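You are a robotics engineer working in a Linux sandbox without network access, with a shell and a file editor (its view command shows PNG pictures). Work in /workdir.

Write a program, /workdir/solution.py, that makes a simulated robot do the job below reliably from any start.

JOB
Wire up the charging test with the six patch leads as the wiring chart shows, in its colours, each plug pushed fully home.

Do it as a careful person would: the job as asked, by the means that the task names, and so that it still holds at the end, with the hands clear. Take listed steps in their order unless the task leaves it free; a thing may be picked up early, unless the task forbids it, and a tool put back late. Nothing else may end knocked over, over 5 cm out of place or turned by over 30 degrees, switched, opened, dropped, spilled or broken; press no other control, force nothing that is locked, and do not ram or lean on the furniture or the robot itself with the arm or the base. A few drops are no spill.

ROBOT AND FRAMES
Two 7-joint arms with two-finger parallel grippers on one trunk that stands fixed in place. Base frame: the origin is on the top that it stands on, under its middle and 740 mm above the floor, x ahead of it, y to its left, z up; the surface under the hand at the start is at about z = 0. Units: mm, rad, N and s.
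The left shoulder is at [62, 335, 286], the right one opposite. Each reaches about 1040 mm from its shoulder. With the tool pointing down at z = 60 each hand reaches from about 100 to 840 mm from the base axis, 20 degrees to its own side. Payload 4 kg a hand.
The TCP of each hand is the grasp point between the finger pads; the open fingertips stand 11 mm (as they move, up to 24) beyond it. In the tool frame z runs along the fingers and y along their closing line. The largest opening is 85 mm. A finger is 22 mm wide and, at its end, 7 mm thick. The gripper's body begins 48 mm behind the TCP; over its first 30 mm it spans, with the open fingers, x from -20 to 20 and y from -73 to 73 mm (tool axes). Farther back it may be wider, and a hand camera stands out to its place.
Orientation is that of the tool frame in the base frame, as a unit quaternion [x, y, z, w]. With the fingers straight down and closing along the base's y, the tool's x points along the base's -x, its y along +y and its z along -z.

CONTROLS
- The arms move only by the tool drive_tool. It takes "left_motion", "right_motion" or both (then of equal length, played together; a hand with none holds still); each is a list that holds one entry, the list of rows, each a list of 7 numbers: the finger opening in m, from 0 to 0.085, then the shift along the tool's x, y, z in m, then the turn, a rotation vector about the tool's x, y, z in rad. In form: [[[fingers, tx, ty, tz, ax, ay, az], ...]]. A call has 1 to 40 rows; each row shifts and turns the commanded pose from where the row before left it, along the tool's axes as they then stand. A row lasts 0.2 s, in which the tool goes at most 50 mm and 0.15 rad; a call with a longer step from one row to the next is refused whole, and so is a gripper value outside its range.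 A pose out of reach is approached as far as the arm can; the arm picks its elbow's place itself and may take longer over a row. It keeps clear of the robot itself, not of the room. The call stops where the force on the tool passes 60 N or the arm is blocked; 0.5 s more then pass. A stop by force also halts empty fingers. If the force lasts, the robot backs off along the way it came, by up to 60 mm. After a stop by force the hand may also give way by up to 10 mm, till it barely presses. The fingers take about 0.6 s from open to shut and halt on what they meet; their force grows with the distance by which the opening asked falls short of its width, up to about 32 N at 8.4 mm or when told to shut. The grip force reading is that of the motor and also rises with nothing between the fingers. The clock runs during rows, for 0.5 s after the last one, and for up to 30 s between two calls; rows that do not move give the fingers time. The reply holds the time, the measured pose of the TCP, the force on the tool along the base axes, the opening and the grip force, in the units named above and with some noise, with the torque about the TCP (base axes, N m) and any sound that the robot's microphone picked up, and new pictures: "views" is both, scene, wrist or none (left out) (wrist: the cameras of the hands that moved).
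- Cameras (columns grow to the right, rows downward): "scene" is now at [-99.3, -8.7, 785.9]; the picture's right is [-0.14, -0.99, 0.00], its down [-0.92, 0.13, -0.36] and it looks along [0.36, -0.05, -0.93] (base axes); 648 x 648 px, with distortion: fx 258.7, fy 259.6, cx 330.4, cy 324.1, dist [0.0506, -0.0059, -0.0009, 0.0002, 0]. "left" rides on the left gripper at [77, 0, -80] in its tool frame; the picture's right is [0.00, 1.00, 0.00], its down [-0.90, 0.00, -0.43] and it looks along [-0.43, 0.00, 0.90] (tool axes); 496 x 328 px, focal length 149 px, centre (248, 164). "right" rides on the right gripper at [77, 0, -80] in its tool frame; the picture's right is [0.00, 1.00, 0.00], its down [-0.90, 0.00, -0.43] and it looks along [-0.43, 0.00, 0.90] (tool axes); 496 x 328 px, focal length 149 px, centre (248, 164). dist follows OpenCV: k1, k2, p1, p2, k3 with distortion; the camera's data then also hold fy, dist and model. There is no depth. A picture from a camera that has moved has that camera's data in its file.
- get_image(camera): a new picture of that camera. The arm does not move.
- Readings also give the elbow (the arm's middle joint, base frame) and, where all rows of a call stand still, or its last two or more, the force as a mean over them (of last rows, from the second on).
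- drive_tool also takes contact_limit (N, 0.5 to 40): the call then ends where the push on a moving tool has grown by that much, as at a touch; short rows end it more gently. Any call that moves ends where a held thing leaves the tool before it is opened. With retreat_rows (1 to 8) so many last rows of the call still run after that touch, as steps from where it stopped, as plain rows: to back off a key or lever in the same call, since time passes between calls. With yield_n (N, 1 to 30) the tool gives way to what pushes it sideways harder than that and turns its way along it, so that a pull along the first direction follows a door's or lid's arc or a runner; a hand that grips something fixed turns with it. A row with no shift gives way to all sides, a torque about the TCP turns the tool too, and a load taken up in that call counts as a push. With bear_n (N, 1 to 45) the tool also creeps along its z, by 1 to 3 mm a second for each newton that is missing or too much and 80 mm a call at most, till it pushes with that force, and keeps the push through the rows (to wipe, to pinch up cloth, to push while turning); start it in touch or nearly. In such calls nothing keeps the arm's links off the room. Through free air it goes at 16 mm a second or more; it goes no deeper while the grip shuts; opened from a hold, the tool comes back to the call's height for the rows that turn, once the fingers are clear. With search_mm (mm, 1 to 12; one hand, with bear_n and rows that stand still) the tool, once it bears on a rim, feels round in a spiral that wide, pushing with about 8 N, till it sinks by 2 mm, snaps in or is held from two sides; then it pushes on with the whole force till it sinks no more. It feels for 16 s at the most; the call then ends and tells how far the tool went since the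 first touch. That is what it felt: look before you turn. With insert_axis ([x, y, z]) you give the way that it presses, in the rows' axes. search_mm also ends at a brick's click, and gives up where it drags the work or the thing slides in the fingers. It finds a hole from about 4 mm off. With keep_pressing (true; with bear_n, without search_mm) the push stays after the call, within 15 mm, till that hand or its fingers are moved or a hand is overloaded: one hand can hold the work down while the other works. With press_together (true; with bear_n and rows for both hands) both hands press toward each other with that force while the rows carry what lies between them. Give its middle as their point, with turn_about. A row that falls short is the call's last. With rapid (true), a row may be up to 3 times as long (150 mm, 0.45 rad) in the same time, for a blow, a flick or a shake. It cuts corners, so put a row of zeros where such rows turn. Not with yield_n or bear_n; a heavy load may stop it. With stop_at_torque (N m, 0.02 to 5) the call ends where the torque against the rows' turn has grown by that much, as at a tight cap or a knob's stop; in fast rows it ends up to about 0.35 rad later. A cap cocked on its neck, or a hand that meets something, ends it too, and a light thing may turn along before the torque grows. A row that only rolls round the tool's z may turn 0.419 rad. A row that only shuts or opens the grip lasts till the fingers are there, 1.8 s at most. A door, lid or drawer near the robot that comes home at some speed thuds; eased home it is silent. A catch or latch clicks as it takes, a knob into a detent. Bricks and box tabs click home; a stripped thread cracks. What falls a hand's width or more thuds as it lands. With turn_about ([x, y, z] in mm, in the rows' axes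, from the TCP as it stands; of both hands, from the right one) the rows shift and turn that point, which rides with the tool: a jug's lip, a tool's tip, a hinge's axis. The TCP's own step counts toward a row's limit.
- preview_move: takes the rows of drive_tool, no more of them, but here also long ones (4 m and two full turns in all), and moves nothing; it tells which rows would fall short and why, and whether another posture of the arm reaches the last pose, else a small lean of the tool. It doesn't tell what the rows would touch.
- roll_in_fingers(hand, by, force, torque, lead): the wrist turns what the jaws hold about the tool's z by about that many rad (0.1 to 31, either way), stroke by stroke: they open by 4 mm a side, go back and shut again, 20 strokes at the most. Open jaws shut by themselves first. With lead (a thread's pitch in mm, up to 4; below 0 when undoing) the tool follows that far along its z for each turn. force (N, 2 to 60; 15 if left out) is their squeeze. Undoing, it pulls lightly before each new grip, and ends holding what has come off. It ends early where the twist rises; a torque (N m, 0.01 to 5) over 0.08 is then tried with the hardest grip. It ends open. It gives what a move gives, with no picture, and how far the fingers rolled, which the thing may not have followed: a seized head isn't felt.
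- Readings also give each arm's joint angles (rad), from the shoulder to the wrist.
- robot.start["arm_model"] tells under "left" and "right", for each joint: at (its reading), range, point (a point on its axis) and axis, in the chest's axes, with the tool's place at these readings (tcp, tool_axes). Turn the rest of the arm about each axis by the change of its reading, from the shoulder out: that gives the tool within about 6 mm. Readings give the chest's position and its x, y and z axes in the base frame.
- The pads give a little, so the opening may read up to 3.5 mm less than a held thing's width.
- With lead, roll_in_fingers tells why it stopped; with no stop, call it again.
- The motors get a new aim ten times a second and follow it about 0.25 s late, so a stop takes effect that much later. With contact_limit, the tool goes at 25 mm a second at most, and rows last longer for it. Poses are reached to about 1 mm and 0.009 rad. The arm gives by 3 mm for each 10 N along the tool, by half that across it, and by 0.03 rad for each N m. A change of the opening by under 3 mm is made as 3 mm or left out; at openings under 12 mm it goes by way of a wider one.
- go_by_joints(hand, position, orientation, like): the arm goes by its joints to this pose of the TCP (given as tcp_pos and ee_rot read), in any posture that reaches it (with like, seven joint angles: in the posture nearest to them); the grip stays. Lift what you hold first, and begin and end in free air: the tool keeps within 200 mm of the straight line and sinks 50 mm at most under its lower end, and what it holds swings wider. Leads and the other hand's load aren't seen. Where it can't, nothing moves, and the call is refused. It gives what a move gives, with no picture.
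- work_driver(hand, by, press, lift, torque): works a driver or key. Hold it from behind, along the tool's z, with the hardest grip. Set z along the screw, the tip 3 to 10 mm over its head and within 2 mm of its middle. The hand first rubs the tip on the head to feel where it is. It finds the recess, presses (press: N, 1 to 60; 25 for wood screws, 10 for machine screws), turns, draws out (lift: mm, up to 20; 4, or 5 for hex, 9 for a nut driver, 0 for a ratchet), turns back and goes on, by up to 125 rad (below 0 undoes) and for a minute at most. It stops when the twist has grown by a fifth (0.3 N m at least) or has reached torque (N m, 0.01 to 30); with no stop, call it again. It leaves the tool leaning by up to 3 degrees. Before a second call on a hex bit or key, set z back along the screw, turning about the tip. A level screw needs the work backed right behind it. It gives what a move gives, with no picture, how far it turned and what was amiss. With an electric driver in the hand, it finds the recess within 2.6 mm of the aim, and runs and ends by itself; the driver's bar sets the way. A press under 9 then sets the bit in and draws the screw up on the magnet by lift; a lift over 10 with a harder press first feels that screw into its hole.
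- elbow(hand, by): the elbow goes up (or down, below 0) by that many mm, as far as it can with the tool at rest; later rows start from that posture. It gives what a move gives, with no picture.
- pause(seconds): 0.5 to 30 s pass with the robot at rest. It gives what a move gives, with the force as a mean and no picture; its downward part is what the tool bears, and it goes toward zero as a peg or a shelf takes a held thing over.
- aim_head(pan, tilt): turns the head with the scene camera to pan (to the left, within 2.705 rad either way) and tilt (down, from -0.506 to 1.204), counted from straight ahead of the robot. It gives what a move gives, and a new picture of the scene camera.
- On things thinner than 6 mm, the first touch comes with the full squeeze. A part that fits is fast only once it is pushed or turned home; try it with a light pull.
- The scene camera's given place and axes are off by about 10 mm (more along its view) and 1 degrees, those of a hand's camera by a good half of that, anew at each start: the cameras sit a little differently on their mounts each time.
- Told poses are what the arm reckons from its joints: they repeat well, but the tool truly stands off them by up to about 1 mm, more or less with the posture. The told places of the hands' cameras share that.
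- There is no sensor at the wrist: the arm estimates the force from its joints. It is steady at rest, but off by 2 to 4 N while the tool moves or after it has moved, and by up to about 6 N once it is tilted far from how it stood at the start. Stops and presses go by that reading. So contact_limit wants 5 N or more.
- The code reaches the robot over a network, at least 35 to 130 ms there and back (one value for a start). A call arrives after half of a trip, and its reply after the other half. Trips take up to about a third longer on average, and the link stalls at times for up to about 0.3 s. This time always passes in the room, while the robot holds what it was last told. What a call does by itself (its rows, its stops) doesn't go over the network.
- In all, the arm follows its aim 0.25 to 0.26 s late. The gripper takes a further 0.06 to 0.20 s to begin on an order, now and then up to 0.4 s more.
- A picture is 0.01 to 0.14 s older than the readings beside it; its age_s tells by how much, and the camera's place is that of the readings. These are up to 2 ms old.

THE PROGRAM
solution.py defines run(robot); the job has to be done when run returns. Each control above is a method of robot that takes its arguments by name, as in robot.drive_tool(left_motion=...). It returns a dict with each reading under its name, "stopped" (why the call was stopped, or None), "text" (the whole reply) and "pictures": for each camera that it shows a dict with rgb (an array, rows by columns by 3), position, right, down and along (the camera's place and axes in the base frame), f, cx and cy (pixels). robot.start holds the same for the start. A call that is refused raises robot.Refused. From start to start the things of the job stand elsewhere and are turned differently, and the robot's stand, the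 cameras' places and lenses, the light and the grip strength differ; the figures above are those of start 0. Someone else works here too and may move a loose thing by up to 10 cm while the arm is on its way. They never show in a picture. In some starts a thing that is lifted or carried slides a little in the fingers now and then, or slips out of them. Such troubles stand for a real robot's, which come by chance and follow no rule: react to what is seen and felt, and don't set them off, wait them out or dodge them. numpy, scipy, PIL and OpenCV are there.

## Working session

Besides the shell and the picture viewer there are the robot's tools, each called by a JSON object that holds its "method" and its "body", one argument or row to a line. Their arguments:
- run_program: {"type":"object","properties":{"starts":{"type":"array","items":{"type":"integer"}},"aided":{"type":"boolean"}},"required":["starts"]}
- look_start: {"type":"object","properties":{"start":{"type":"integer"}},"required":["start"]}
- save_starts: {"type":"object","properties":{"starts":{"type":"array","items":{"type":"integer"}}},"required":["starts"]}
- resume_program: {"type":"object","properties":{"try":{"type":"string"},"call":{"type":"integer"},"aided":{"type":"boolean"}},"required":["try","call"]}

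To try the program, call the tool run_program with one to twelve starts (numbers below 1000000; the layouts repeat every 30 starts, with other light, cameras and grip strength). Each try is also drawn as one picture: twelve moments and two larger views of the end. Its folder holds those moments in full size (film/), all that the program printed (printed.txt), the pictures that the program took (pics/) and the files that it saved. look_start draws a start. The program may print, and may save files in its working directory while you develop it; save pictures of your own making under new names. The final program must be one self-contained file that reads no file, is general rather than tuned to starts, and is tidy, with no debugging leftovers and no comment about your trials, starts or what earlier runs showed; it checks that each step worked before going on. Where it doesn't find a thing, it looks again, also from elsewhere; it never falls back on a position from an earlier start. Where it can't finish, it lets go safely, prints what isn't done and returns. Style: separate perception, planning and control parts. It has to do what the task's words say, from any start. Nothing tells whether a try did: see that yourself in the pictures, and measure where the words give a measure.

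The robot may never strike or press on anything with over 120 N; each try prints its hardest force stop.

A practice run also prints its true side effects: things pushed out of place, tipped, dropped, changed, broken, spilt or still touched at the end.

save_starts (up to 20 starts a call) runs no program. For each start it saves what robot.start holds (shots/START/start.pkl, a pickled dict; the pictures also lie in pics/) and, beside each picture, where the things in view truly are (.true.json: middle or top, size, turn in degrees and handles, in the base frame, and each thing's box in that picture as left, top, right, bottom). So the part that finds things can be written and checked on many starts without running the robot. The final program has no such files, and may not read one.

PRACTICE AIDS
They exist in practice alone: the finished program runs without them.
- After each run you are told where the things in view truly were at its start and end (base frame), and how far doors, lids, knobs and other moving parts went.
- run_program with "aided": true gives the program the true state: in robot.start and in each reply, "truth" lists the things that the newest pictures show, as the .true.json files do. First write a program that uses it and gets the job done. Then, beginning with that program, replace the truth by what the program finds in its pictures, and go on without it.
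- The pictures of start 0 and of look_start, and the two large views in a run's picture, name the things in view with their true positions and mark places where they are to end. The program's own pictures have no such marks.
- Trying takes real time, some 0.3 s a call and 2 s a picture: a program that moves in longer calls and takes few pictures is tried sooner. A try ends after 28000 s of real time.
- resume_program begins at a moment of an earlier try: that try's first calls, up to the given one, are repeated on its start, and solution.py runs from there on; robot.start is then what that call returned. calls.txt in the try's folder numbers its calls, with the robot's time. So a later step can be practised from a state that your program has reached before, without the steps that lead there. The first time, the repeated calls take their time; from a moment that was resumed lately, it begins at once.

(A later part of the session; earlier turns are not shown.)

View /workdir/view/a.png

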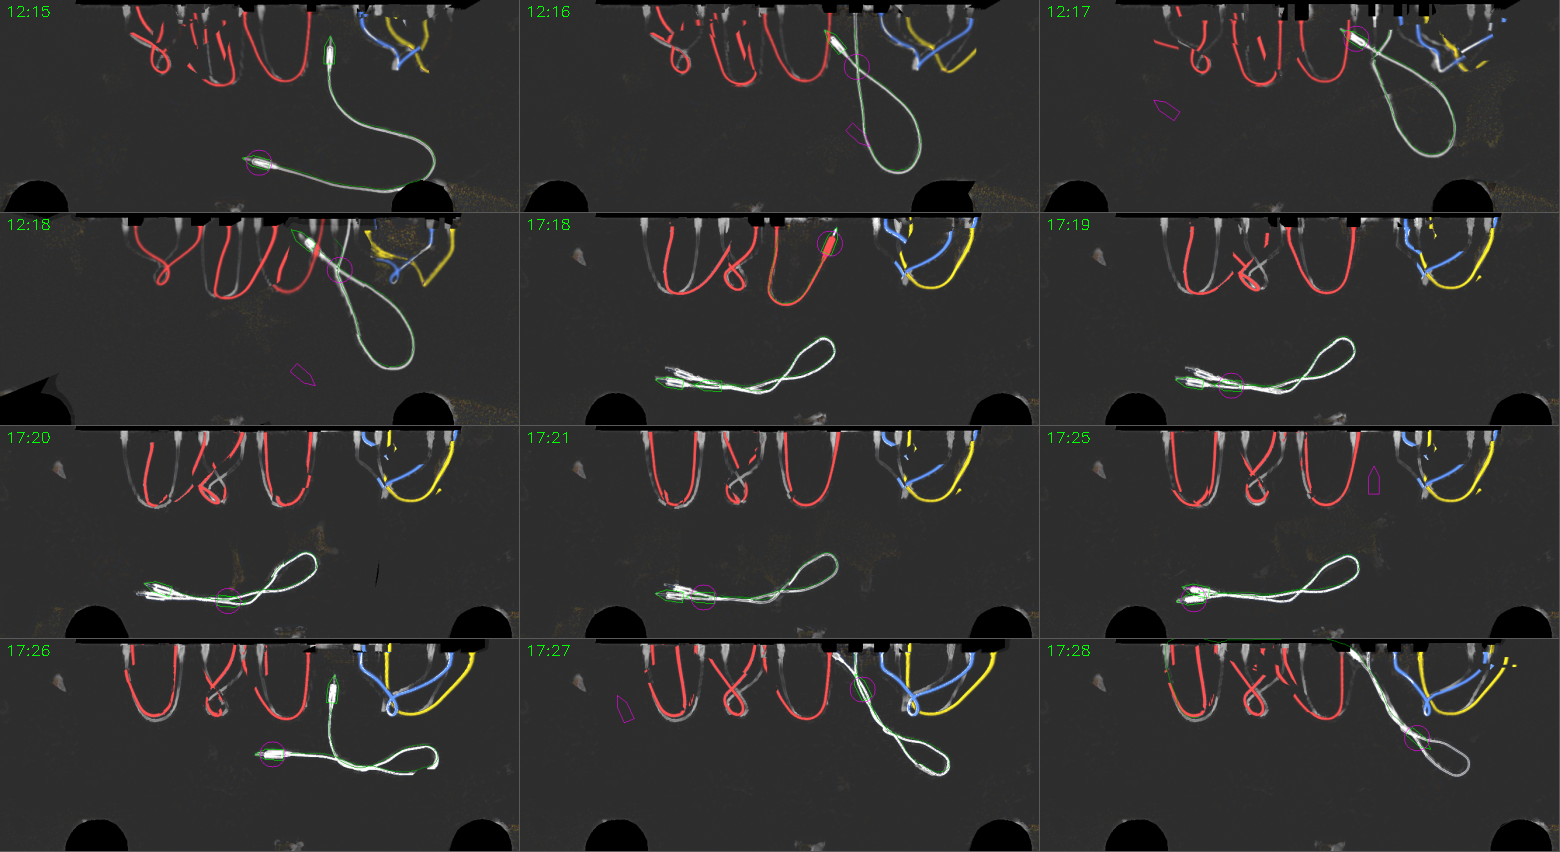

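```bash
cd /workdir && wc -l src/*.py && cat src/10_base.py src/20_panel.py
```

```text
   140 src/10_base.py
   153 src/20_panel.py
   383 src/30_leads.py
   181 src/50_reach.py
   428 src/60_plan.py
   120 src/70_hand.py
   156 src/80_bench.py
   313 src/85_act.py
    92 src/90_job.py
  1966 total
"""Wires up the charging test with six patch leads.

Lengths are in mm and angles in rad, in the robot's base frame. Places on the bench are also given
in the frame of the instrument row: u along it from the charger's minus socket, out from its front
toward the robot, z up from the bench.
"""
import contextlib
import itertools
from collections import Counter, namedtuple

import cv2
import numpy as np
from scipy.optimize import least_squares
from scipy.spatial import cKDTree
from scipy.spatial.transform import Rotation

rad = np.radians
UP = np.array([0.0, 0.0, 1.0])
HANDS = ('left', 'right')

# ======================================================================================================
# The job and its things
# ======================================================================================================

SOCKETS = {'charger -': 0, 'charger +': 44, 'switch IN': 134, 'switch OUT': 174,
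           'ammeter A': 238, 'ammeter COM': 267, 'ammeter V': 296,
           'bank +': 356, 'bank -': 392, 'bank S-': 428, 'bank S+': 464,
           'voltmeter A': 524, 'voltmeter COM': 553, 'voltmeter V': 582}
SOCKET_U = np.array(list(SOCKETS.values()), float)
SOCKET_HEIGHT = 50.0
CHART = (('red', 'charger +', 'switch IN'), ('red', 'switch OUT', 'ammeter A'), ('red', 'ammeter COM', 'bank +'),
         ('black', 'charger -', 'bank -'), ('blue', 'bank S-', 'voltmeter COM'), ('yellow', 'bank S+', 'voltmeter V'))
COLOURS = ('red', 'yellow', 'blue', 'black')
INSTRUMENTS = {'charger': (-40, 90, 122), 'switch': (112, 198, 118), 'ammeter': (223, 311, 162),
               'bank': (336, 484, 110), 'voltmeter': (509, 597, 162)}  # from u, to u, height
WALL_U = 860.0

# A plug along its own axis, from its middle: the pin's tip, the body's two ends, the boot's end.
TIP, FRONT, REAR, TAIL = 30.0, 12.0, -18.0, -30.0
BODY_RADIUS, BOOT_RADIUS, CORD_RADIUS = 6.0, 4.5, 2.2
PIN_LENGTH, STANDS_OUT = TIP - FRONT, FRONT - TAIL
LOOP_REACH = 160.0  # how far from the panel the loop of a wired short lead reaches
CORD_LENGTH = {'red': 240.0, 'yellow': 240.0, 'blue': 240.0, 'black': 560.0}

# The robot. The right arm is the mirror image of the left one.
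SIDE = {'left': 1.0, 'right': -1.0}
SHOULDER = np.array([60.0, 330.0, 285.7])
UPPER_ARM, FOREARM, WRIST_TO_TCP = 420.8, 314.4, 309.5
ARM_RADIUS, MAST_RADIUS, MAST_FOOT_RADIUS, MAST_FOOT_HEIGHT = 48.0, 25.0, 70.0, 145.0
CAMERA_IN_TOOL = np.array([77.0, 0.0, -80.0])

# ======================================================================================================
# Geometry
# ======================================================================================================


def unit(v):
    v = np.asarray(v, float)
    return v / np.maximum(np.linalg.norm(v, axis=-1, keepdims=True), 1e-9)


def wrap(angle):
    return (angle + np.pi) % (2 * np.pi) - np.pi


def heading(yaw):
    return np.array([np.cos(yaw), np.sin(yaw), 0.0])


def turn(rotation_vector):
    return cv2.Rodrigues(np.asarray(rotation_vector, float))[0]


def turn_between(axes, other):
    """The rotation vector, in the first axes, that turns them into the other ones."""
    return Rotation.from_matrix(axes.T @ other).as_rotvec()


def tool_axes(yaw, tilt=0.0, roll=0.0):
    """Fingers down and the camera behind them, facing yaw; the fingertips lead by tilt."""
    c, s = np.cos(tilt), np.sin(tilt)
    return turn([0, 0, yaw]) @ turn([roll, 0, 0]) @ np.array([[-c, 0, s], [0, 1, 0], [-s, 0, -c]])


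def lean_of(axes):
    """The yaw, tilt and roll from which tool_axes makes these axes."""
    side = axes[:, 1]
    yaw, roll = np.arctan2(-side[0], side[1]), np.arcsin(np.clip(side[2], -1, 1))
    ahead = heading(yaw)
    return yaw, np.arctan2(ahead @ axes[:, 2], -ahead @ axes[:, 0]), roll


def grid(origin, across, down, columns, rows):
    return origin + np.arange(columns)[None, :, None] * across + np.arange(rows)[:, None, None] * down


class Pose(namedtuple('Pose', 'position axes')):
    def shifted(self, by):
        return Pose(self.position + by, self.axes)

    def to_base(self, points):
        return self.position + np.asarray(points, float) @ self.axes.T

    def to_tool(self, points):
        return (np.asarray(points, float) - self.position) @ self.axes


class Panel:
    """The common front of the instrument row, and the colour of the plug in each socket that has one."""

    def __init__(self, x, y, yaw):
        self.values, self.yaw = np.array([x, y, yaw]), yaw
        self.origin = np.array([x, y, 0.0])
        self.inward, self.along = heading(yaw), heading(yaw - np.pi / 2)
        self.sockets = self.at(SOCKET_U, 0, SOCKET_HEIGHT)
        self.plugged = {}

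    def at(self, u, out, z=0.0):
        u, out, z = (np.asarray(v, float)[..., None] for v in (u, out, z))
        return self.origin + u * self.along - out * self.inward + z * UP

    def local(self, points):
        offset = np.asarray(points, float) - self.origin
        return offset @ self.along, -offset @ self.inward, offset[..., 2]

    def socket(self, name, out=0.0):
        return self.at(SOCKETS[name], out, SOCKET_HEIGHT)

    def depth_in_loops(self, points, spans):
        """How deep each point lies under loops of cord that stand on these spans of u; below 0 outside."""
        u, out, _ = self.local(points)
        depths = [50 - np.hypot(np.maximum(np.abs(u - (a + b) / 2) - abs(b - a) / 2 + 30, 0), np.maximum(out - LOOP_REACH + 50, 0))
                  for a, b in spans]
        return np.max(depths, 0) if depths else np.full(u.shape, -np.inf)

    def loops(self, links):
        """The spans of u between the plugs that these links have in their sockets."""
        ends = [[SOCKETS[socket] for socket in link[1:] if socket in self.plugged] for link in links]
        return [(min(us), max(us)) for us in ends if us]


# ======================================================================================================
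# Perception: cameras and the instrument row
# ======================================================================================================


class View:
    """A picture and its camera, corrected by the mount's error (shift and turn in the camera's axes)."""

    def __init__(self, picture, mount=np.zeros(6)):
        self.rgb = picture['rgb']
        self.focal = np.array([picture['f'], picture.get('fy', picture['f'])])
        self.centre = np.array([picture['cx'], picture['cy']]) - 0.5
        self.distortion = picture.get('dist')
        told = np.stack([picture['right'], picture['down'], picture['along']], 1)
        self.position = picture['position'] + told @ mount[:3]
        self.axes = told @ turn(mount[3:])

    def project(self, points):
        seen = (np.asarray(points, float) - self.position) @ self.axes
        xy = seen[..., :2] / np.maximum(seen[..., 2:], 1e-3)
        if self.distortion is not None:
            k1, k2, p1, p2, k3 = self.distortion
            x, y = np.clip(xy[..., 0], -2, 2), np.clip(xy[..., 1], -2, 2)
            r2 = x * x + y * y
            gain = 1 + r2 * (k1 + r2 * (k2 + r2 * k3))
            xy = np.stack([x * gain + 2 * p1 * x * y + p2 * (r2 + 2 * x * x),
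                           y * gain + p1 * (r2 + 2 * y * y) + 2 * p2 * x * y], -1)
        return np.clip(xy * self.focal + self.centre, -5000, 5000)

    def cast(self, points, origin, normal):
        """Where the lines of sight through the points meet a plane."""
        rays = np.asarray(points, float) - self.position
        return self.position + rays * ((origin - self.position) @ normal / (rays @ normal))[..., None]

    def sample(self, points, image=None, smoothing=cv2.INTER_LINEAR):
        """The picture, or an image of its size, at a two-dimensional array of points."""
        pixels = self.project(points).astype(np.float32)
        return cv2.remap(self.rgb if image is None else image, pixels[..., 0], pixels[..., 1], smoothing)


def instrument_marks():
    """Places (u, out, z) with the colour that they must show (+1) or must not show (-1)."""
    marks = []
    for name, colour in (('ammeter', 0), ('voltmeter', 1), ('bank', 2)):
        first, last, height = INSTRUMENTS[name]
        for u in np.linspace(first + 6, last - 6, 6):
            marks += [(u, -6, height, colour, 1), (u, -22, height, colour, 1), (u, 12, 0, colour, -1)]
            if name == 'bank':
                marks += [(u, 0, 10, colour, 1), (u, 0, 25, colour, 1)]
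            else:
                marks += [(u, -60, height, colour, -1), (u, 0, height - 45, colour, -0.3)]
        marks += [(u, -6, height, colour, -1) for u in (first - 8, last + 8)]
    return np.array(marks)


def instrument_colours(rgb, bench):
    """How much each pixel looks like the ammeter, the voltmeter and the bank, from 0 to 1."""
    red, green, blue = np.moveaxis(np.log((rgb + 8.0) / (bench + 8.0)), -1, 0)
    warm, pale = red - green, blue - green
    return np.dstack([np.clip(-pale / 0.3 - 1, 0, 1) * np.clip(2.5 - warm / 0.16, 0, 1),
                      np.clip(warm / 0.16 - 1.8, 0, 1) * np.clip(1 - pale / 0.1, 0, 1),
                      np.clip((blue - red) / 0.4 - 1.2, 0, 1)]).astype(np.float32)


def find_panel(view, xs, ys, yaws):
    """The best of the given poses of the instrument row by its colours, and how well it fits (up to 1)."""
    floor = grid(np.array([160.0, -250, 0]), np.array([10.0, 0, 0]), np.array([0, 10.0, 0]), 20, 50)
    shown = view.sample(floor).reshape(-1, 3)
    colours = instrument_colours(view.rgb, np.median(shown[shown.any(1)], 0))
    marks = instrument_marks()
    shifts = np.array([(x, y, 0) for x in xs for y in ys], float)
    best = (-np.inf, None)
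    for yaw in yaws:
        points = shifts[:, None] + Panel(0, 0, yaw).at(*marks[:, :3].T)
        scores = view.sample(points, colours)[:, np.arange(len(marks)), marks[:, 3].astype(int)] @ marks[:, 4]
        if scores.max() > best[0]:
            best = (scores.max(), Panel(*shifts[scores > scores.max() - 0.5].mean(0)[:2], yaw))
    return best[1], best[0] / (marks[:, 4] > 0).sum()


def ring_score(image, per_mm):
    """The share of the colour variation within 10 mm of each pixel that is the same all round it."""
    reach = int(10 * per_mm)
    radius = np.hypot(*np.mgrid[-reach:reach + 1, -reach:reach + 1]) / per_mm
    image = image.astype(np.float32)
    disc = (radius < 10).astype(np.float32)
    mean = cv2.filter2D(image, -1, disc / disc.sum())
    spread = (cv2.filter2D(image * image, -1, disc / disc.sum()) - mean * mean).sum(2)
    explained = 0
    for inner in range(10):
        ring = ((radius >= inner) & (radius < inner + 1)).astype(np.float32)
        ring_mean = cv2.filter2D(image, -1, ring / ring.sum())
        explained = explained + ring.sum() / disc.sum() * ((ring_mean - mean) ** 2).sum(2)
    return explained / (spread + 100)


def peak_offset(before, peak, after):
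    return 0.5 * (before - after) / min(before - 2 * peak + after, -1e-9)


def find_rings(view, panel, slack):
    """The middles of all socket rings that show within slack of the row of sockets."""
    per_mm, margin = 2, slack + 12
    points = grid(panel.at(-margin, 0, SOCKET_HEIGHT + margin), panel.along / per_mm, -UP / per_mm,
                  int((SOCKET_U[-1] + 2 * margin) * per_mm), int(2 * margin * per_mm))
    score = ring_score(view.sample(points, smoothing=cv2.INTER_CUBIC), per_mm)
    peaks = (score == cv2.dilate(score, np.ones((21, 21)))) & (score > 0.68)
    peaks[[0, -1]] = peaks[:, [0, -1]] = False
    return np.array([points[row, column] + panel.along * peak_offset(*score[row, column - 1:column + 2]) / per_mm
                     - UP * peak_offset(*score[row - 1:row + 2, column]) / per_mm
                     for row, column in zip(*np.nonzero(peaks))]).reshape(-1, 3)


def find_sockets(view, panel, slack):
    """The pixel of each socket (by its number) that shows, where the row may be off by up to slack."""
    rings = find_rings(view, panel, slack)
    foot = panel.at(panel.local(view.position)[0], 0)
    tolerance = 2.0 if slack > 10 else 2.5
    best, found = 0, {}
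    for depth, swing in itertools.product(np.arange(-slack, slack + 1, 2.5), np.linspace(-1, 1, 7) * slack / 700):
        moved = Panel(*(foot + depth * panel.inward + turn(swing * UP) @ (panel.origin - foot))[:2], panel.yaw + swing)
        offsets = view.cast(rings, moved.origin, moved.inward)[:, None] - moved.sockets
        shifts = offsets[(np.linalg.norm(offsets, axis=2) < slack) & (np.abs(offsets[..., 2]) < 16)]
        agreement = np.maximum(1 - (np.linalg.norm(offsets - shifts[:, None, None], axis=3) / tolerance) ** 2, 0)
        scores = agreement.sum((1, 2))
        if len(scores) and scores.max() > best:
            best = scores.max()
            found = {int(socket): view.project(rings[ring]) for ring, socket in np.argwhere(agreement[scores.argmax()])}
    return found


def adjust(panel, sightings):
    """Fits the panel and both hand cameras' mounts to sightings (hand, picture, found sockets).

    Returns the panel, the mounts and the typical misfit in pixels.
    """
    def pixel_errors(values):
        sockets = Panel(*values[:3]).sockets
        mounts = dict(zip(HANDS, values[3:15].reshape(2, 6)))
        errors = []
        for (hand, picture, found), slip in zip(sightings, values[15:].reshape(-1, 6)):
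            view = View(picture, mounts[hand] + slip * [0.3, 0.3, 0.3, 0.0007, 0.0007, 0.0007])
            errors.append((view.project(sockets[list(found)]) - list(found.values())).ravel())
        return np.concatenate(errors)

    def misfit(values):
        mounts = values[3:15].reshape(2, 6) / [5, 5, 7, 0.01, 0.01, 0.01]
        return np.concatenate([pixel_errors(values) / 0.15, mounts.ravel(), values[15:]])

    fit = least_squares(misfit, np.r_[panel.values, np.zeros(12 + 6 * len(sightings))], loss='soft_l1', x_scale='jac')
    return Panel(*fit.x[:3]), dict(zip(HANDS, fit.x[3:15].reshape(2, 6))), np.median(np.abs(pixel_errors(fit.x)))
```

```bash
cd /workdir && cat src/30_leads.py
```

```text
# ======================================================================================================
# Perception: leads on the bench
# ======================================================================================================

X_STEP, Y_STEP = np.eye(3)[:2]
CORD_STEP = 4.0  # between the points along a cord
# By what share each colour darkens the bench in red, green and blue.
DARKENING = np.array([[0.12, 0.80, 0.72], [0.04, 0.18, 0.78], [0.80, 0.48, 0.06], [0.80, 0.78, 0.72]], np.float32)
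FINGER_OUTLINE = np.array([(x, side * y, z) for x, y, z in ((11, 23, 25), (18, 38, -15), (20, 68, -56), (-20, 68, -56))
                           for side in (-1, 1)], float)


class Plug(namedtuple('Plug', 'colour centre yaw score')):
    """A plug that lies on the bench with its pin toward yaw. With a score of 0 it wasn't seen, only its cord."""
    WIDTH, READS = 2 * BODY_RADIUS, (9.5, 14.0)  # READS: the opening of fingers that hold it

    def at(self, along, across=0.0):
        along, across = (np.asarray(v, float)[..., None] for v in (along, across))
        return self.centre + along * heading(self.yaw) + across * heading(self.yaw + np.pi / 2)

    def spine(self):
        return self.at(np.arange(TAIL, TIP + 1, 4))


class Bight(Plug):
    """A place on a cord that runs along yaw there."""
    WIDTH, READS = 2 * CORD_RADIUS, (0.8, 4.5)

    def spine(self):
        return self.at(np.arange(-20, 21, 4))


class Lead(namedtuple('Lead', 'colour plugs cord socket')):
    """A lead's loose plugs, points along its cord from the first plug on, and the socket that it hangs from."""

    def spine(self):
        return np.vstack([self.cord] + [plug.spine() for plug in self.plugs])

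    def curl(self, plug):
        """1 if the cord bends round to the plug's right, -1 if to its left."""
        runs = np.diff(self.cord, axis=0)
        bend = wrap(np.diff(np.arctan2(runs[:, 1], runs[:, 0]))).sum()
        return 1 if (bend > 0) == (plug is self.plugs[0]) else -1


def pillar(x, y, radius, height):
    angles = np.linspace(0, 2 * np.pi, 20)
    return np.array([(x + radius * np.cos(a), y + radius * np.sin(a), z) for a in angles for z in (0, height)])


def hidden_by(view, solid, points):
    """Which of the points, all at one height, lie behind or within a convex solid as the camera sees it."""
    height = points[0, 0, 2]
    solid = solid.copy()
    solid[:, 2] = np.minimum(solid[:, 2], height + 0.8 * (view.position[2] - height))
    outline = view.cast(solid, height * UP, UP) - points[0, 0]
    mask = np.zeros(points.shape[:2], np.uint8)
    cv2.fillConvexPoly(mask, cv2.convexHull(np.round(outline[:, 1::-1]).astype(np.int32)), 1)
    return mask > 0


def sharpness(view, pose, panel, points):
    """With how many pixels a millimetre of the bench shows at each point; 0 where it doesn't show."""
    in_picture = np.zeros(view.rgb.shape[:2], np.uint8)
    in_picture[2:-2, 2:-2] = 1
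    fingers = view.project(pose.to_base(FINGER_OUTLINE))
    fingers = np.vstack([fingers, fingers + [0, 400]])
    cv2.fillConvexPoly(in_picture, cv2.convexHull(fingers.astype(np.int32)), 0)
    rays = points - view.position
    depth = rays @ view.axes[:, 2]
    u, out, _ = panel.local(points)
    shows = (view.sample(points, in_picture, cv2.INTER_NEAREST) > 0) & (depth > 20)
    shows &= ((out > 3) | (u < -50) | (u > 610)) & (out > -60) & (u > -285) & (u < WALL_U) & (points[..., 0] > -45)
    solids = [pillar(0, 0, ARM_RADIUS + 5, 100), pillar(-20, 0, 95, MAST_FOOT_HEIGHT).clip([-150, -42, 85], [75, 42, 150])]
    solids += [pillar(SHOULDER[0], side * SHOULDER[1], ARM_RADIUS + 4, 330) for side in (-1, 1)]
    for first, last, height in INSTRUMENTS.values():
        solids.append(np.array([panel.at(a, b, c) for a in (first - 3, last + 3) for b in (2, -60) for c in (0, height + 2)]))
        if height > 150:
            solids.append(np.array([panel.at(a, b, c) for a in (first + 20, last - 20) for b in (15, 0) for c in (70, 116)]))
    for socket in panel.plugged:
        solids.append(np.array([panel.socket(socket, out) + side * panel.along + rise * UP
                                for out in (0, STANDS_OUT - 6) for side in (-9, 9) for rise in (-7, 7)]))
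    for solid in solids:
        shows &= ~hidden_by(view, solid, points)
    fineness = view.focal[0] * -rays[..., 2] / (np.maximum(depth, 20) * np.linalg.norm(rays, axis=2))
    return np.where(shows & (fineness > 0.3), fineness, 0).astype(np.float32)


def blur_within(image, mask, sigma):
    """The image smoothed from the pixels of the mask alone, and how much of them there is about."""
    weight = cv2.GaussianBlur(mask.astype(np.float32), (0, 0), sigma)[..., None]
    return cv2.GaussianBlur(image * mask[..., None], (0, 0), sigma) / (weight + 1e-6), weight


def bare_bench(image, shows):
    """The top view with everything narrow painted over, and by what share each pixel is a narrow dip."""
    dimmest = (blur_within(image, shows, 0.8)[0] / np.median(image[shows], 0)).min(2) * shows
    disc = cv2.getStructuringElement(cv2.MORPH_ELLIPSE, (21, 21))
    around = cv2.erode(np.where(shows, cv2.dilate(dimmest, disc), 9).astype(np.float32), disc)
    dip = (1 - dimmest / (around + 1e-6)) * shows
    bare = shows & (cv2.dilate((dip > 0.28).astype(np.uint8), np.ones((5, 5))) == 0)
    (near, weight), (far, _) = blur_within(image, bare, 3.5), blur_within(image, bare, 10)
    share = np.clip(weight / 0.15, 0, 1)
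    return share * near + (1 - share) * far + 1e-3, dip


def colour_cover(image, shows):
    """How much of each pixel of a top view each lead colour covers, and how well lit it is (up to 1)."""
    image = image.astype(np.float32) + 6
    bench, dip = bare_bench(image, shows)
    ratio = image / bench
    darker = 1 - ratio / np.maximum(ratio.max(2, keepdims=True), 1)
    hue = unit(DARKENING - 0.45 * DARKENING.mean(1, keepdims=True))
    likeness = (darker - 0.45 * darker.mean(2, keepdims=True)) @ hue.T
    amount = darker @ (DARKENING / (DARKENING ** 2).sum(1, keepdims=True)).T
    brownish = (ratio[..., 0] - ratio[..., 2]) / (ratio.mean(2) + 0.1)
    amount[..., -1] = np.minimum(amount[..., -1], dip / 0.7) * np.clip(1.4 - 4 * brownish, 0.3, 1)
    ahead = (likeness - np.sort(likeness, 2)[..., -2:].mean(2, keepdims=True)) / (np.abs(likeness).max(2, keepdims=True) + 0.02)
    cover = np.clip(amount, 0, 1) * np.clip(0.5 + 15 * ahead, 0, 1) * shows[..., None]
    light = bench[..., 1] / np.percentile(bench[..., 1][shows], 70)
    return cover.astype(np.float32), cv2.erode(np.where(shows, np.minimum(light, 1), 1).astype(np.float32), np.ones((15, 15)))


class Ground:
    """A top view of part of the bench at one height, a pixel for each millimetre: the cover of each colour."""

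    def __init__(self, corner, size):
        self.corner = np.array(corner, float)
        self.cover = np.zeros((*size, len(COLOURS)), np.float32)
        self.sharpness = np.zeros(size, np.float32)
        self.fresh = True  # nothing was moved since all of it was last unseen

    def add(self, view, pose, panel):
        """Takes over what the view shows about as well as it is known, or better."""
        middle = np.clip((view.position - self.corner)[:2].astype(int), 0, self.sharpness.shape)
        low, high = np.maximum(middle - 420, 0), np.minimum(middle + 420, self.sharpness.shape)
        window = np.s_[low[0]:high[0], low[1]:high[1]]
        points = grid(self.corner + [*low, 0], Y_STEP, X_STEP, *(high - low)[::-1])
        fineness = sharpness(view, pose, panel, points)
        if not fineness.any():
            return
        cover, light = colour_cover(view.sample(points, smoothing=cv2.INTER_CUBIC), fineness > 0)
        from_edge = cv2.distanceTransform((fineness > 0).astype(np.uint8), cv2.DIST_L2, 3)
        fineness *= (0.6 + 0.4 * light) * np.minimum(0.7 + from_edge / 40, 1)
        better = fineness > 0.9 * self.sharpness[window]
        self.cover[window][better], self.sharpness[window][better] = cover[better], fineness[better]

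    def near(self, points, reach):
        """The mask of the cells within reach of any of the points."""
        mask = np.zeros(self.sharpness.shape, np.uint8)
        for row, column in np.round(np.reshape(points, (-1, 3)) - self.corner)[:, :2].astype(int).tolist():
            cv2.circle(mask, (column, row), int(reach), 1, -1)
        return mask > 0

    def forget(self, points=None, reach=0):
        """Marks the ground round the points, or all of it, as unseen."""
        stale = np.s_[:] if points is None else self.near(points, reach)
        self.cover[stale], self.sharpness[stale], self.fresh = 0, 0, points is None

    def read(self, image, points):
        cells = (np.asarray(points, float) - self.corner).astype(np.float32)
        flat = cells.reshape(-1, 3)
        flat = np.vstack([flat, np.zeros((-len(flat) % 256, 3), np.float32)]).reshape(-1, 256, 3)
        values = cv2.remap(image, flat[..., 1], flat[..., 0], cv2.INTER_LINEAR)
        return values.reshape(-1, *image.shape[2:])[:cells.size // 3].reshape(cells.shape[:-1] + image.shape[2:])

    def taken(self):
        """1 where something lies, 0 elsewhere."""
        return (cv2.GaussianBlur(self.cover.max(2), (0, 0), 0.8) > 0.42).astype(np.float32)

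    def layer(self, colour):
        return np.ascontiguousarray(self.cover[..., COLOURS.index(colour)])

    def points_of(self, mask):
        return self.corner + np.pad(np.argwhere(mask), ((0, 0), (0, 1)))


def plug_scores(ground, layer, centres, yaws):
    """How much like a plug the layer looks for each pair of a centre and a yaw (near 1 for a clean one)."""
    ahead = np.stack([np.cos(yaws), np.sin(yaws), 0 * yaws], -1)[:, None]
    aside = np.cross(UP, ahead)

    def cover(along, across):
        places = np.array(list(itertools.product(along, across)), float)
        return ground.read(layer, centres[:, None] + places[:, :1] * ahead + places[:, 1:] * aside).mean(1)

    quarters = [cover(along, side * np.array([2.5, 4.3])) for along in ((-16, -12, -8, -5), (-1, 2, 6, 10)) for side in (-1, 1)]
    body = 0.5 * np.mean(quarters, 0) + 0.5 * np.min(quarters, 0)
    return (body + 0.2 * cover((-20, -23, -26), (-1, 1)) + 0.1 * cover((-30, -33, -36), (0,))
            - 0.7 * cover(np.arange(REAR - 6, FRONT + 1, 5), (-11, -9, 9, 11))
            - 0.45 * cover(FRONT + np.array([3, 5, 8]), (-5, -3.5, 3.5, 5)) - 0.2 * cover((-26, -29, -32), (-6, 6))) / 1.15


def find_plugs(ground, colour, least=0.42):
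    """The plugs of this colour that lie on the ground, the clearest first."""
    layer = ground.layer(colour)
    thickness = cv2.GaussianBlur(layer, (0, 0), 3.5)
    seeds = ground.points_of((thickness > 0.42) & (thickness >= cv2.dilate(thickness, np.ones((7, 7)))))
    coarse = np.array(list(itertools.product(np.arange(-15, 19, 3.0), (-2, 0, 2), rad(np.arange(0, 360, 12)))))
    fine = np.array(list(itertools.product(np.arange(-2, 2.1, 1), np.arange(-1.5, 1.6, 0.75), rad(np.arange(-8, 9, 2)))))
    found = []
    for seed in seeds:
        plug = Plug(colour, seed, 0.0, 0.0)
        for trials in (coarse, fine):
            yaws = plug.yaw + trials[:, 2]
            ahead = np.stack([np.cos(yaws), np.sin(yaws), 0 * yaws], -1)
            centres = plug.centre + trials[:, :1] * ahead + trials[:, 1:2] * np.cross(UP, ahead)
            scores = plug_scores(ground, layer, centres, yaws)
            best = scores.argmax()
            plug = Plug(colour, np.r_[centres[best, :2], BODY_RADIUS], wrap(yaws[best]), scores[best])
        found.append(plug)
    plugs = []
    for plug in sorted(found, key=lambda plug: -plug.score):
        body = plug.at([REAR, -8, 2, FRONT - 2])
        if plug.score > least and all(gap_between(body, other.at(np.arange(TAIL, FRONT, 3))) > 8 for other in plugs):
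            plugs.append(plug)
    return plugs


def gap_between(points, others):
    """The least distance, seen from above, between two sets of points."""
    if not len(points) or not len(others):
        return np.inf
    return cKDTree(others[:, :2]).query(points[:, :2])[0].min()


def cord_courses(ground, plug):
    """Follows the plug's cord step by step; yields the likeliest courses so far, their headings and costs."""
    bends, width = np.array([-0.42, -0.26, -0.12, 0, 0.12, 0.26, 0.42]), 400
    own = ground.layer(plug.colour)
    layer = np.maximum(np.minimum(cv2.GaussianBlur(own, (0, 0), 0.8) / 0.45, 1),
                       np.where(ground.sharpness > 0, 0.6 * (ground.cover.sum(2) - own), 0.55)).astype(np.float32)
    courses = plug.at(TAIL)[None, None]
    angles, costs = np.array([plug.yaw + np.pi]), np.zeros(1)
    for _ in range(int(1.15 * CORD_LENGTH[plug.colour] / CORD_STEP)):
        parents = np.repeat(np.arange(len(angles)), len(bends))
        angles = (angles[:, None] + bends).ravel()
        places = courses[parents, -1] + CORD_STEP * np.stack([np.cos(angles), np.sin(angles), 0 * angles], 1)
        costs = (costs[:, None] + 2.5 * bends ** 2).ravel() + 1 - ground.read(layer, places)
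        order = np.argsort(costs)
        cells = np.round(np.c_[places[:, :2] / 1.5, wrap(angles) / 0.15]).astype(np.int64) @ [1 << 24, 1 << 10, 1]
        kept = order[np.sort(np.unique(cells[order], return_index=True)[1])[:width]]
        angles, costs = angles[kept], costs[kept]
        courses = np.concatenate([courses[parents[kept]], places[kept, None]], 1)
        yield courses, angles, costs


def follow_cord(ground, plug):
    """The plug's cord for as far as it shows well."""
    return min(((costs[0] - 0.5 * courses.shape[1], courses[0]) for courses, _, costs in cord_courses(ground, plug)),
               key=lambda entry: entry[0])[1]


def trace_cord(ground, plug, ends):
    """For each of the ends (plugs) how badly the plug's cord leads there, and its course."""
    length = CORD_LENGTH[plug.colour]
    best = [(np.inf, None)] * len(ends)
    for courses, angles, costs in cord_courses(ground, plug) if ends else ():
        run = (courses.shape[1] - 1) * CORD_STEP
        for index, end in enumerate(ends) if run > 0.7 * length else ():
            parallax = 2 + end.centre[2] / 3
            totals = (costs + (np.linalg.norm((courses[:, -1] - end.at(TAIL))[:, :2], axis=1) / parallax) ** 2
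                      + 3 * wrap(angles - end.yaw) ** 2 + ((run - length) / (0.06 * length)) ** 2)
            if totals.min() < best[index][0]:
                best[index] = (totals.min(), courses[totals.argmin()])
    return [(cost * CORD_STEP / length, course) for cost, course in best]


def guess_lead(ground, plugged, socket):
    """The lead that hangs from a socket, by its cord alone."""
    steps = int(CORD_LENGTH[plugged.colour] / CORD_STEP)
    courses, angles, _ = next(itertools.islice(cord_courses(ground, plugged), steps, None))
    plug = Plug(plugged.colour, (courses[0, -1] - TAIL * heading(angles[0])) * [1, 1, 0] + BODY_RADIUS * UP, wrap(angles[0]), 0.0)
    return Lead(plug.colour, (plug,), courses[0, ::-1] * [1, 1, 0] + plug.centre * UP, socket)


def find_leads(ground, panel, colour, loose, sockets):
    """The leads of one colour: so many loose ones, and those that hang from the sockets."""
    loops = panel.loops(link for link in CHART if link[0] == colour)
    plugs = [plug for plug in find_plugs(ground, colour) if plug.score > 0.75 or panel.depth_in_loops(plug.centre, loops) < -30]
    plugs = plugs[:2 * loose + len(sockets) + 3]
    ends = plugs + [Plug(colour, panel.socket(socket, FRONT), panel.yaw, 3.0) for socket in sockets]
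    links = {}
    for first, plug in enumerate(plugs):
        for second, (cost, course) in enumerate(trace_cord(ground, plug, ends[first + 1:]), first + 1):
            within_reach = np.linalg.norm(plug.at(TAIL) - ends[second].at(TAIL)) < CORD_LENGTH[colour] + 15
            if cost < 0.45 or within_reach and (second >= len(plugs) or colour != 'red'):
                links[first, second] = (1 - min(cost, 0.8) + plug.score + ends[second].score,
                                        course if cost < 0.45 else None)
    choices = [choice for size in range(loose + len(sockets) + 1) for choice in itertools.combinations(links, size)
               if len(set(itertools.chain(*choice))) == 2 * size and sum(b < len(plugs) for _, b in choice) <= loose]
    chosen = max(choices, key=lambda choice: sum(links[pair][0] for pair in choice))
    leads = [Lead(colour, (plugs[a], plugs[b]), links[a, b][1], None) if b < len(plugs) else
             Lead(colour, (plugs[a],), links[a, b][1], sockets[b - len(plugs)]) for a, b in chosen]
    singles = [plug for index, plug in enumerate(plugs) if plug.score > 0.6 and not any(index in pair for pair in chosen)]
    leads += [Lead(colour, (plug,), None, None) for plug in singles[:loose - sum(len(lead.plugs) == 2 for lead in leads)]]
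    leads += [guess_lead(ground, end, socket) for end, socket in zip(ends[len(plugs):], sockets)
              if socket not in [lead.socket for lead in leads]]
    return [lead._replace(cord=follow_cord(ground, lead.plugs[0])) if lead.cord is None else lead for lead in leads]


def plug_outlines(centre, axis):
    """Points round the ends of the plug's body and boot."""
    aside = unit(np.cross(UP, axis))
    angles = np.linspace(0, 2 * np.pi, 24, endpoint=False)[:, None]
    circle = np.cos(angles) * aside + np.sin(angles) * np.cross(axis, aside)
    return [np.vstack([centre + along * axis + radius * circle for along, radius in ends]) for ends in (
        ((FRONT, BODY_RADIUS), (REAR, BODY_RADIUS)), ((REAR, BOOT_RADIUS), (TAIL, CORD_RADIUS)))]


def silhouette(outlines, size, blur):
    """How much of each pixel the convex outlines (columns and rows) cover."""
    finer = 6
    image = np.zeros((size[0] * finer, size[1] * finer), np.uint8)
    for outline in outlines:
        corners = np.round(((outline + 0.5) * finer - 0.5) * 16).astype(np.int32)
        cv2.fillConvexPoly(image, cv2.convexHull(corners), 255, cv2.LINE_8, 4)
    return cv2.GaussianBlur(cv2.resize(image.astype(np.float32) / 255, size[::-1], interpolation=cv2.INTER_AREA), (0, 0), blur)


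def descend(cost, start, steps, rounds=4):
    """The values near start with the least cost, by steps that are halved in each round."""
    best, least = np.array(start, float), cost(np.array(start, float))
    for scale in 0.5 ** np.arange(rounds):
        for _ in range(12):
            trials = [best + sign * scale * step for step in steps for sign in (-1, 1)]
            costs = [cost(trial) for trial in trials]
            if min(costs) >= least:
                break
            best, least = trials[int(np.argmin(costs))], min(costs)
    return best, least


def outline_misfit(view, ground, plug):
    """Rates the plug's outline against a ground that was made from this view alone.

    Returns a function of a shift along, a shift across and a turn: 0 for a perfect fit, 1 or more for none.
    """
    points = grid(plug.at(-40, -20), heading(plug.yaw), heading(plug.yaw + np.pi / 2), 70, 41)
    on_ground = view.cast(points, ground.corner, UP)
    cover = ground.read(ground.layer(plug.colour), on_ground)
    covered = 1 - np.clip(ground.read(ground.cover, on_ground).sum(2) - cover, 0, 1)
    weight = covered * (ground.read(ground.sharpness, on_ground) > 0.2)
    weight[:, :12] = 0
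    if plug.colour == 'black':
        weight[17:24, 50:] = 0
    frame = np.stack([heading(plug.yaw), heading(plug.yaw + np.pi / 2)], 1)

    def misfit(values):
        outlines = plug_outlines(plug.at(*values[:2]), heading(plug.yaw + values[2]))
        shape = silhouette([(view.cast(outline, plug.centre, UP) - points[0, 0]) @ frame for outline in outlines], cover.shape, 1.0)
        gain = np.clip((weight * shape * cover).sum() / ((weight * shape * shape).sum() + 1e-6), 0.5, 1.2)
        return ((weight * (cover - gain * shape) ** 2).sum() + 1e-3) / ((weight * cover ** 2).sum() + 1e-3)

    return misfit


def ground_round(view, pose, panel, point):
    """A small ground, made from this view alone, round the place where the point shows."""
    ground = Ground([*(view.cast(point, BODY_RADIUS * UP, UP)[:2] - 90), BODY_RADIUS], (180, 180))
    ground.add(view, pose, panel)
    return ground


def measure_plug(view, ground, plug):
    """The plug's place refined by fitting its outline."""
    values, _ = descend(outline_misfit(view, ground, plug), np.zeros(3), np.diag([1.6, 1.2, 0.06]))
    return plug._replace(centre=plug.at(*values[:2]), yaw=wrap(plug.yaw + values[2]))


def shortfall(view, pose, panel, socket):
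    """How far the plug in the socket is from being home; infinite if no plug shows there."""
    ground = ground_round(view, pose, Panel(*panel.values), panel.socket(socket, FRONT))
    short, shifts = 0.0, np.arange(-8, 8.1, 0.5)
    for _ in range(3):
        misfit = outline_misfit(view, ground, Plug(panel.plugged[socket], panel.socket(socket, FRONT + short), panel.yaw, 0))
        least, shift = min((misfit([-shift, across, 0]), shift) for shift in shifts for across in (-1, 0, 1))
        short += shift
        if abs(shift) < 3:
            break
    note('   short', socket, short, least)
    return short if least < 0.75 else np.inf
```

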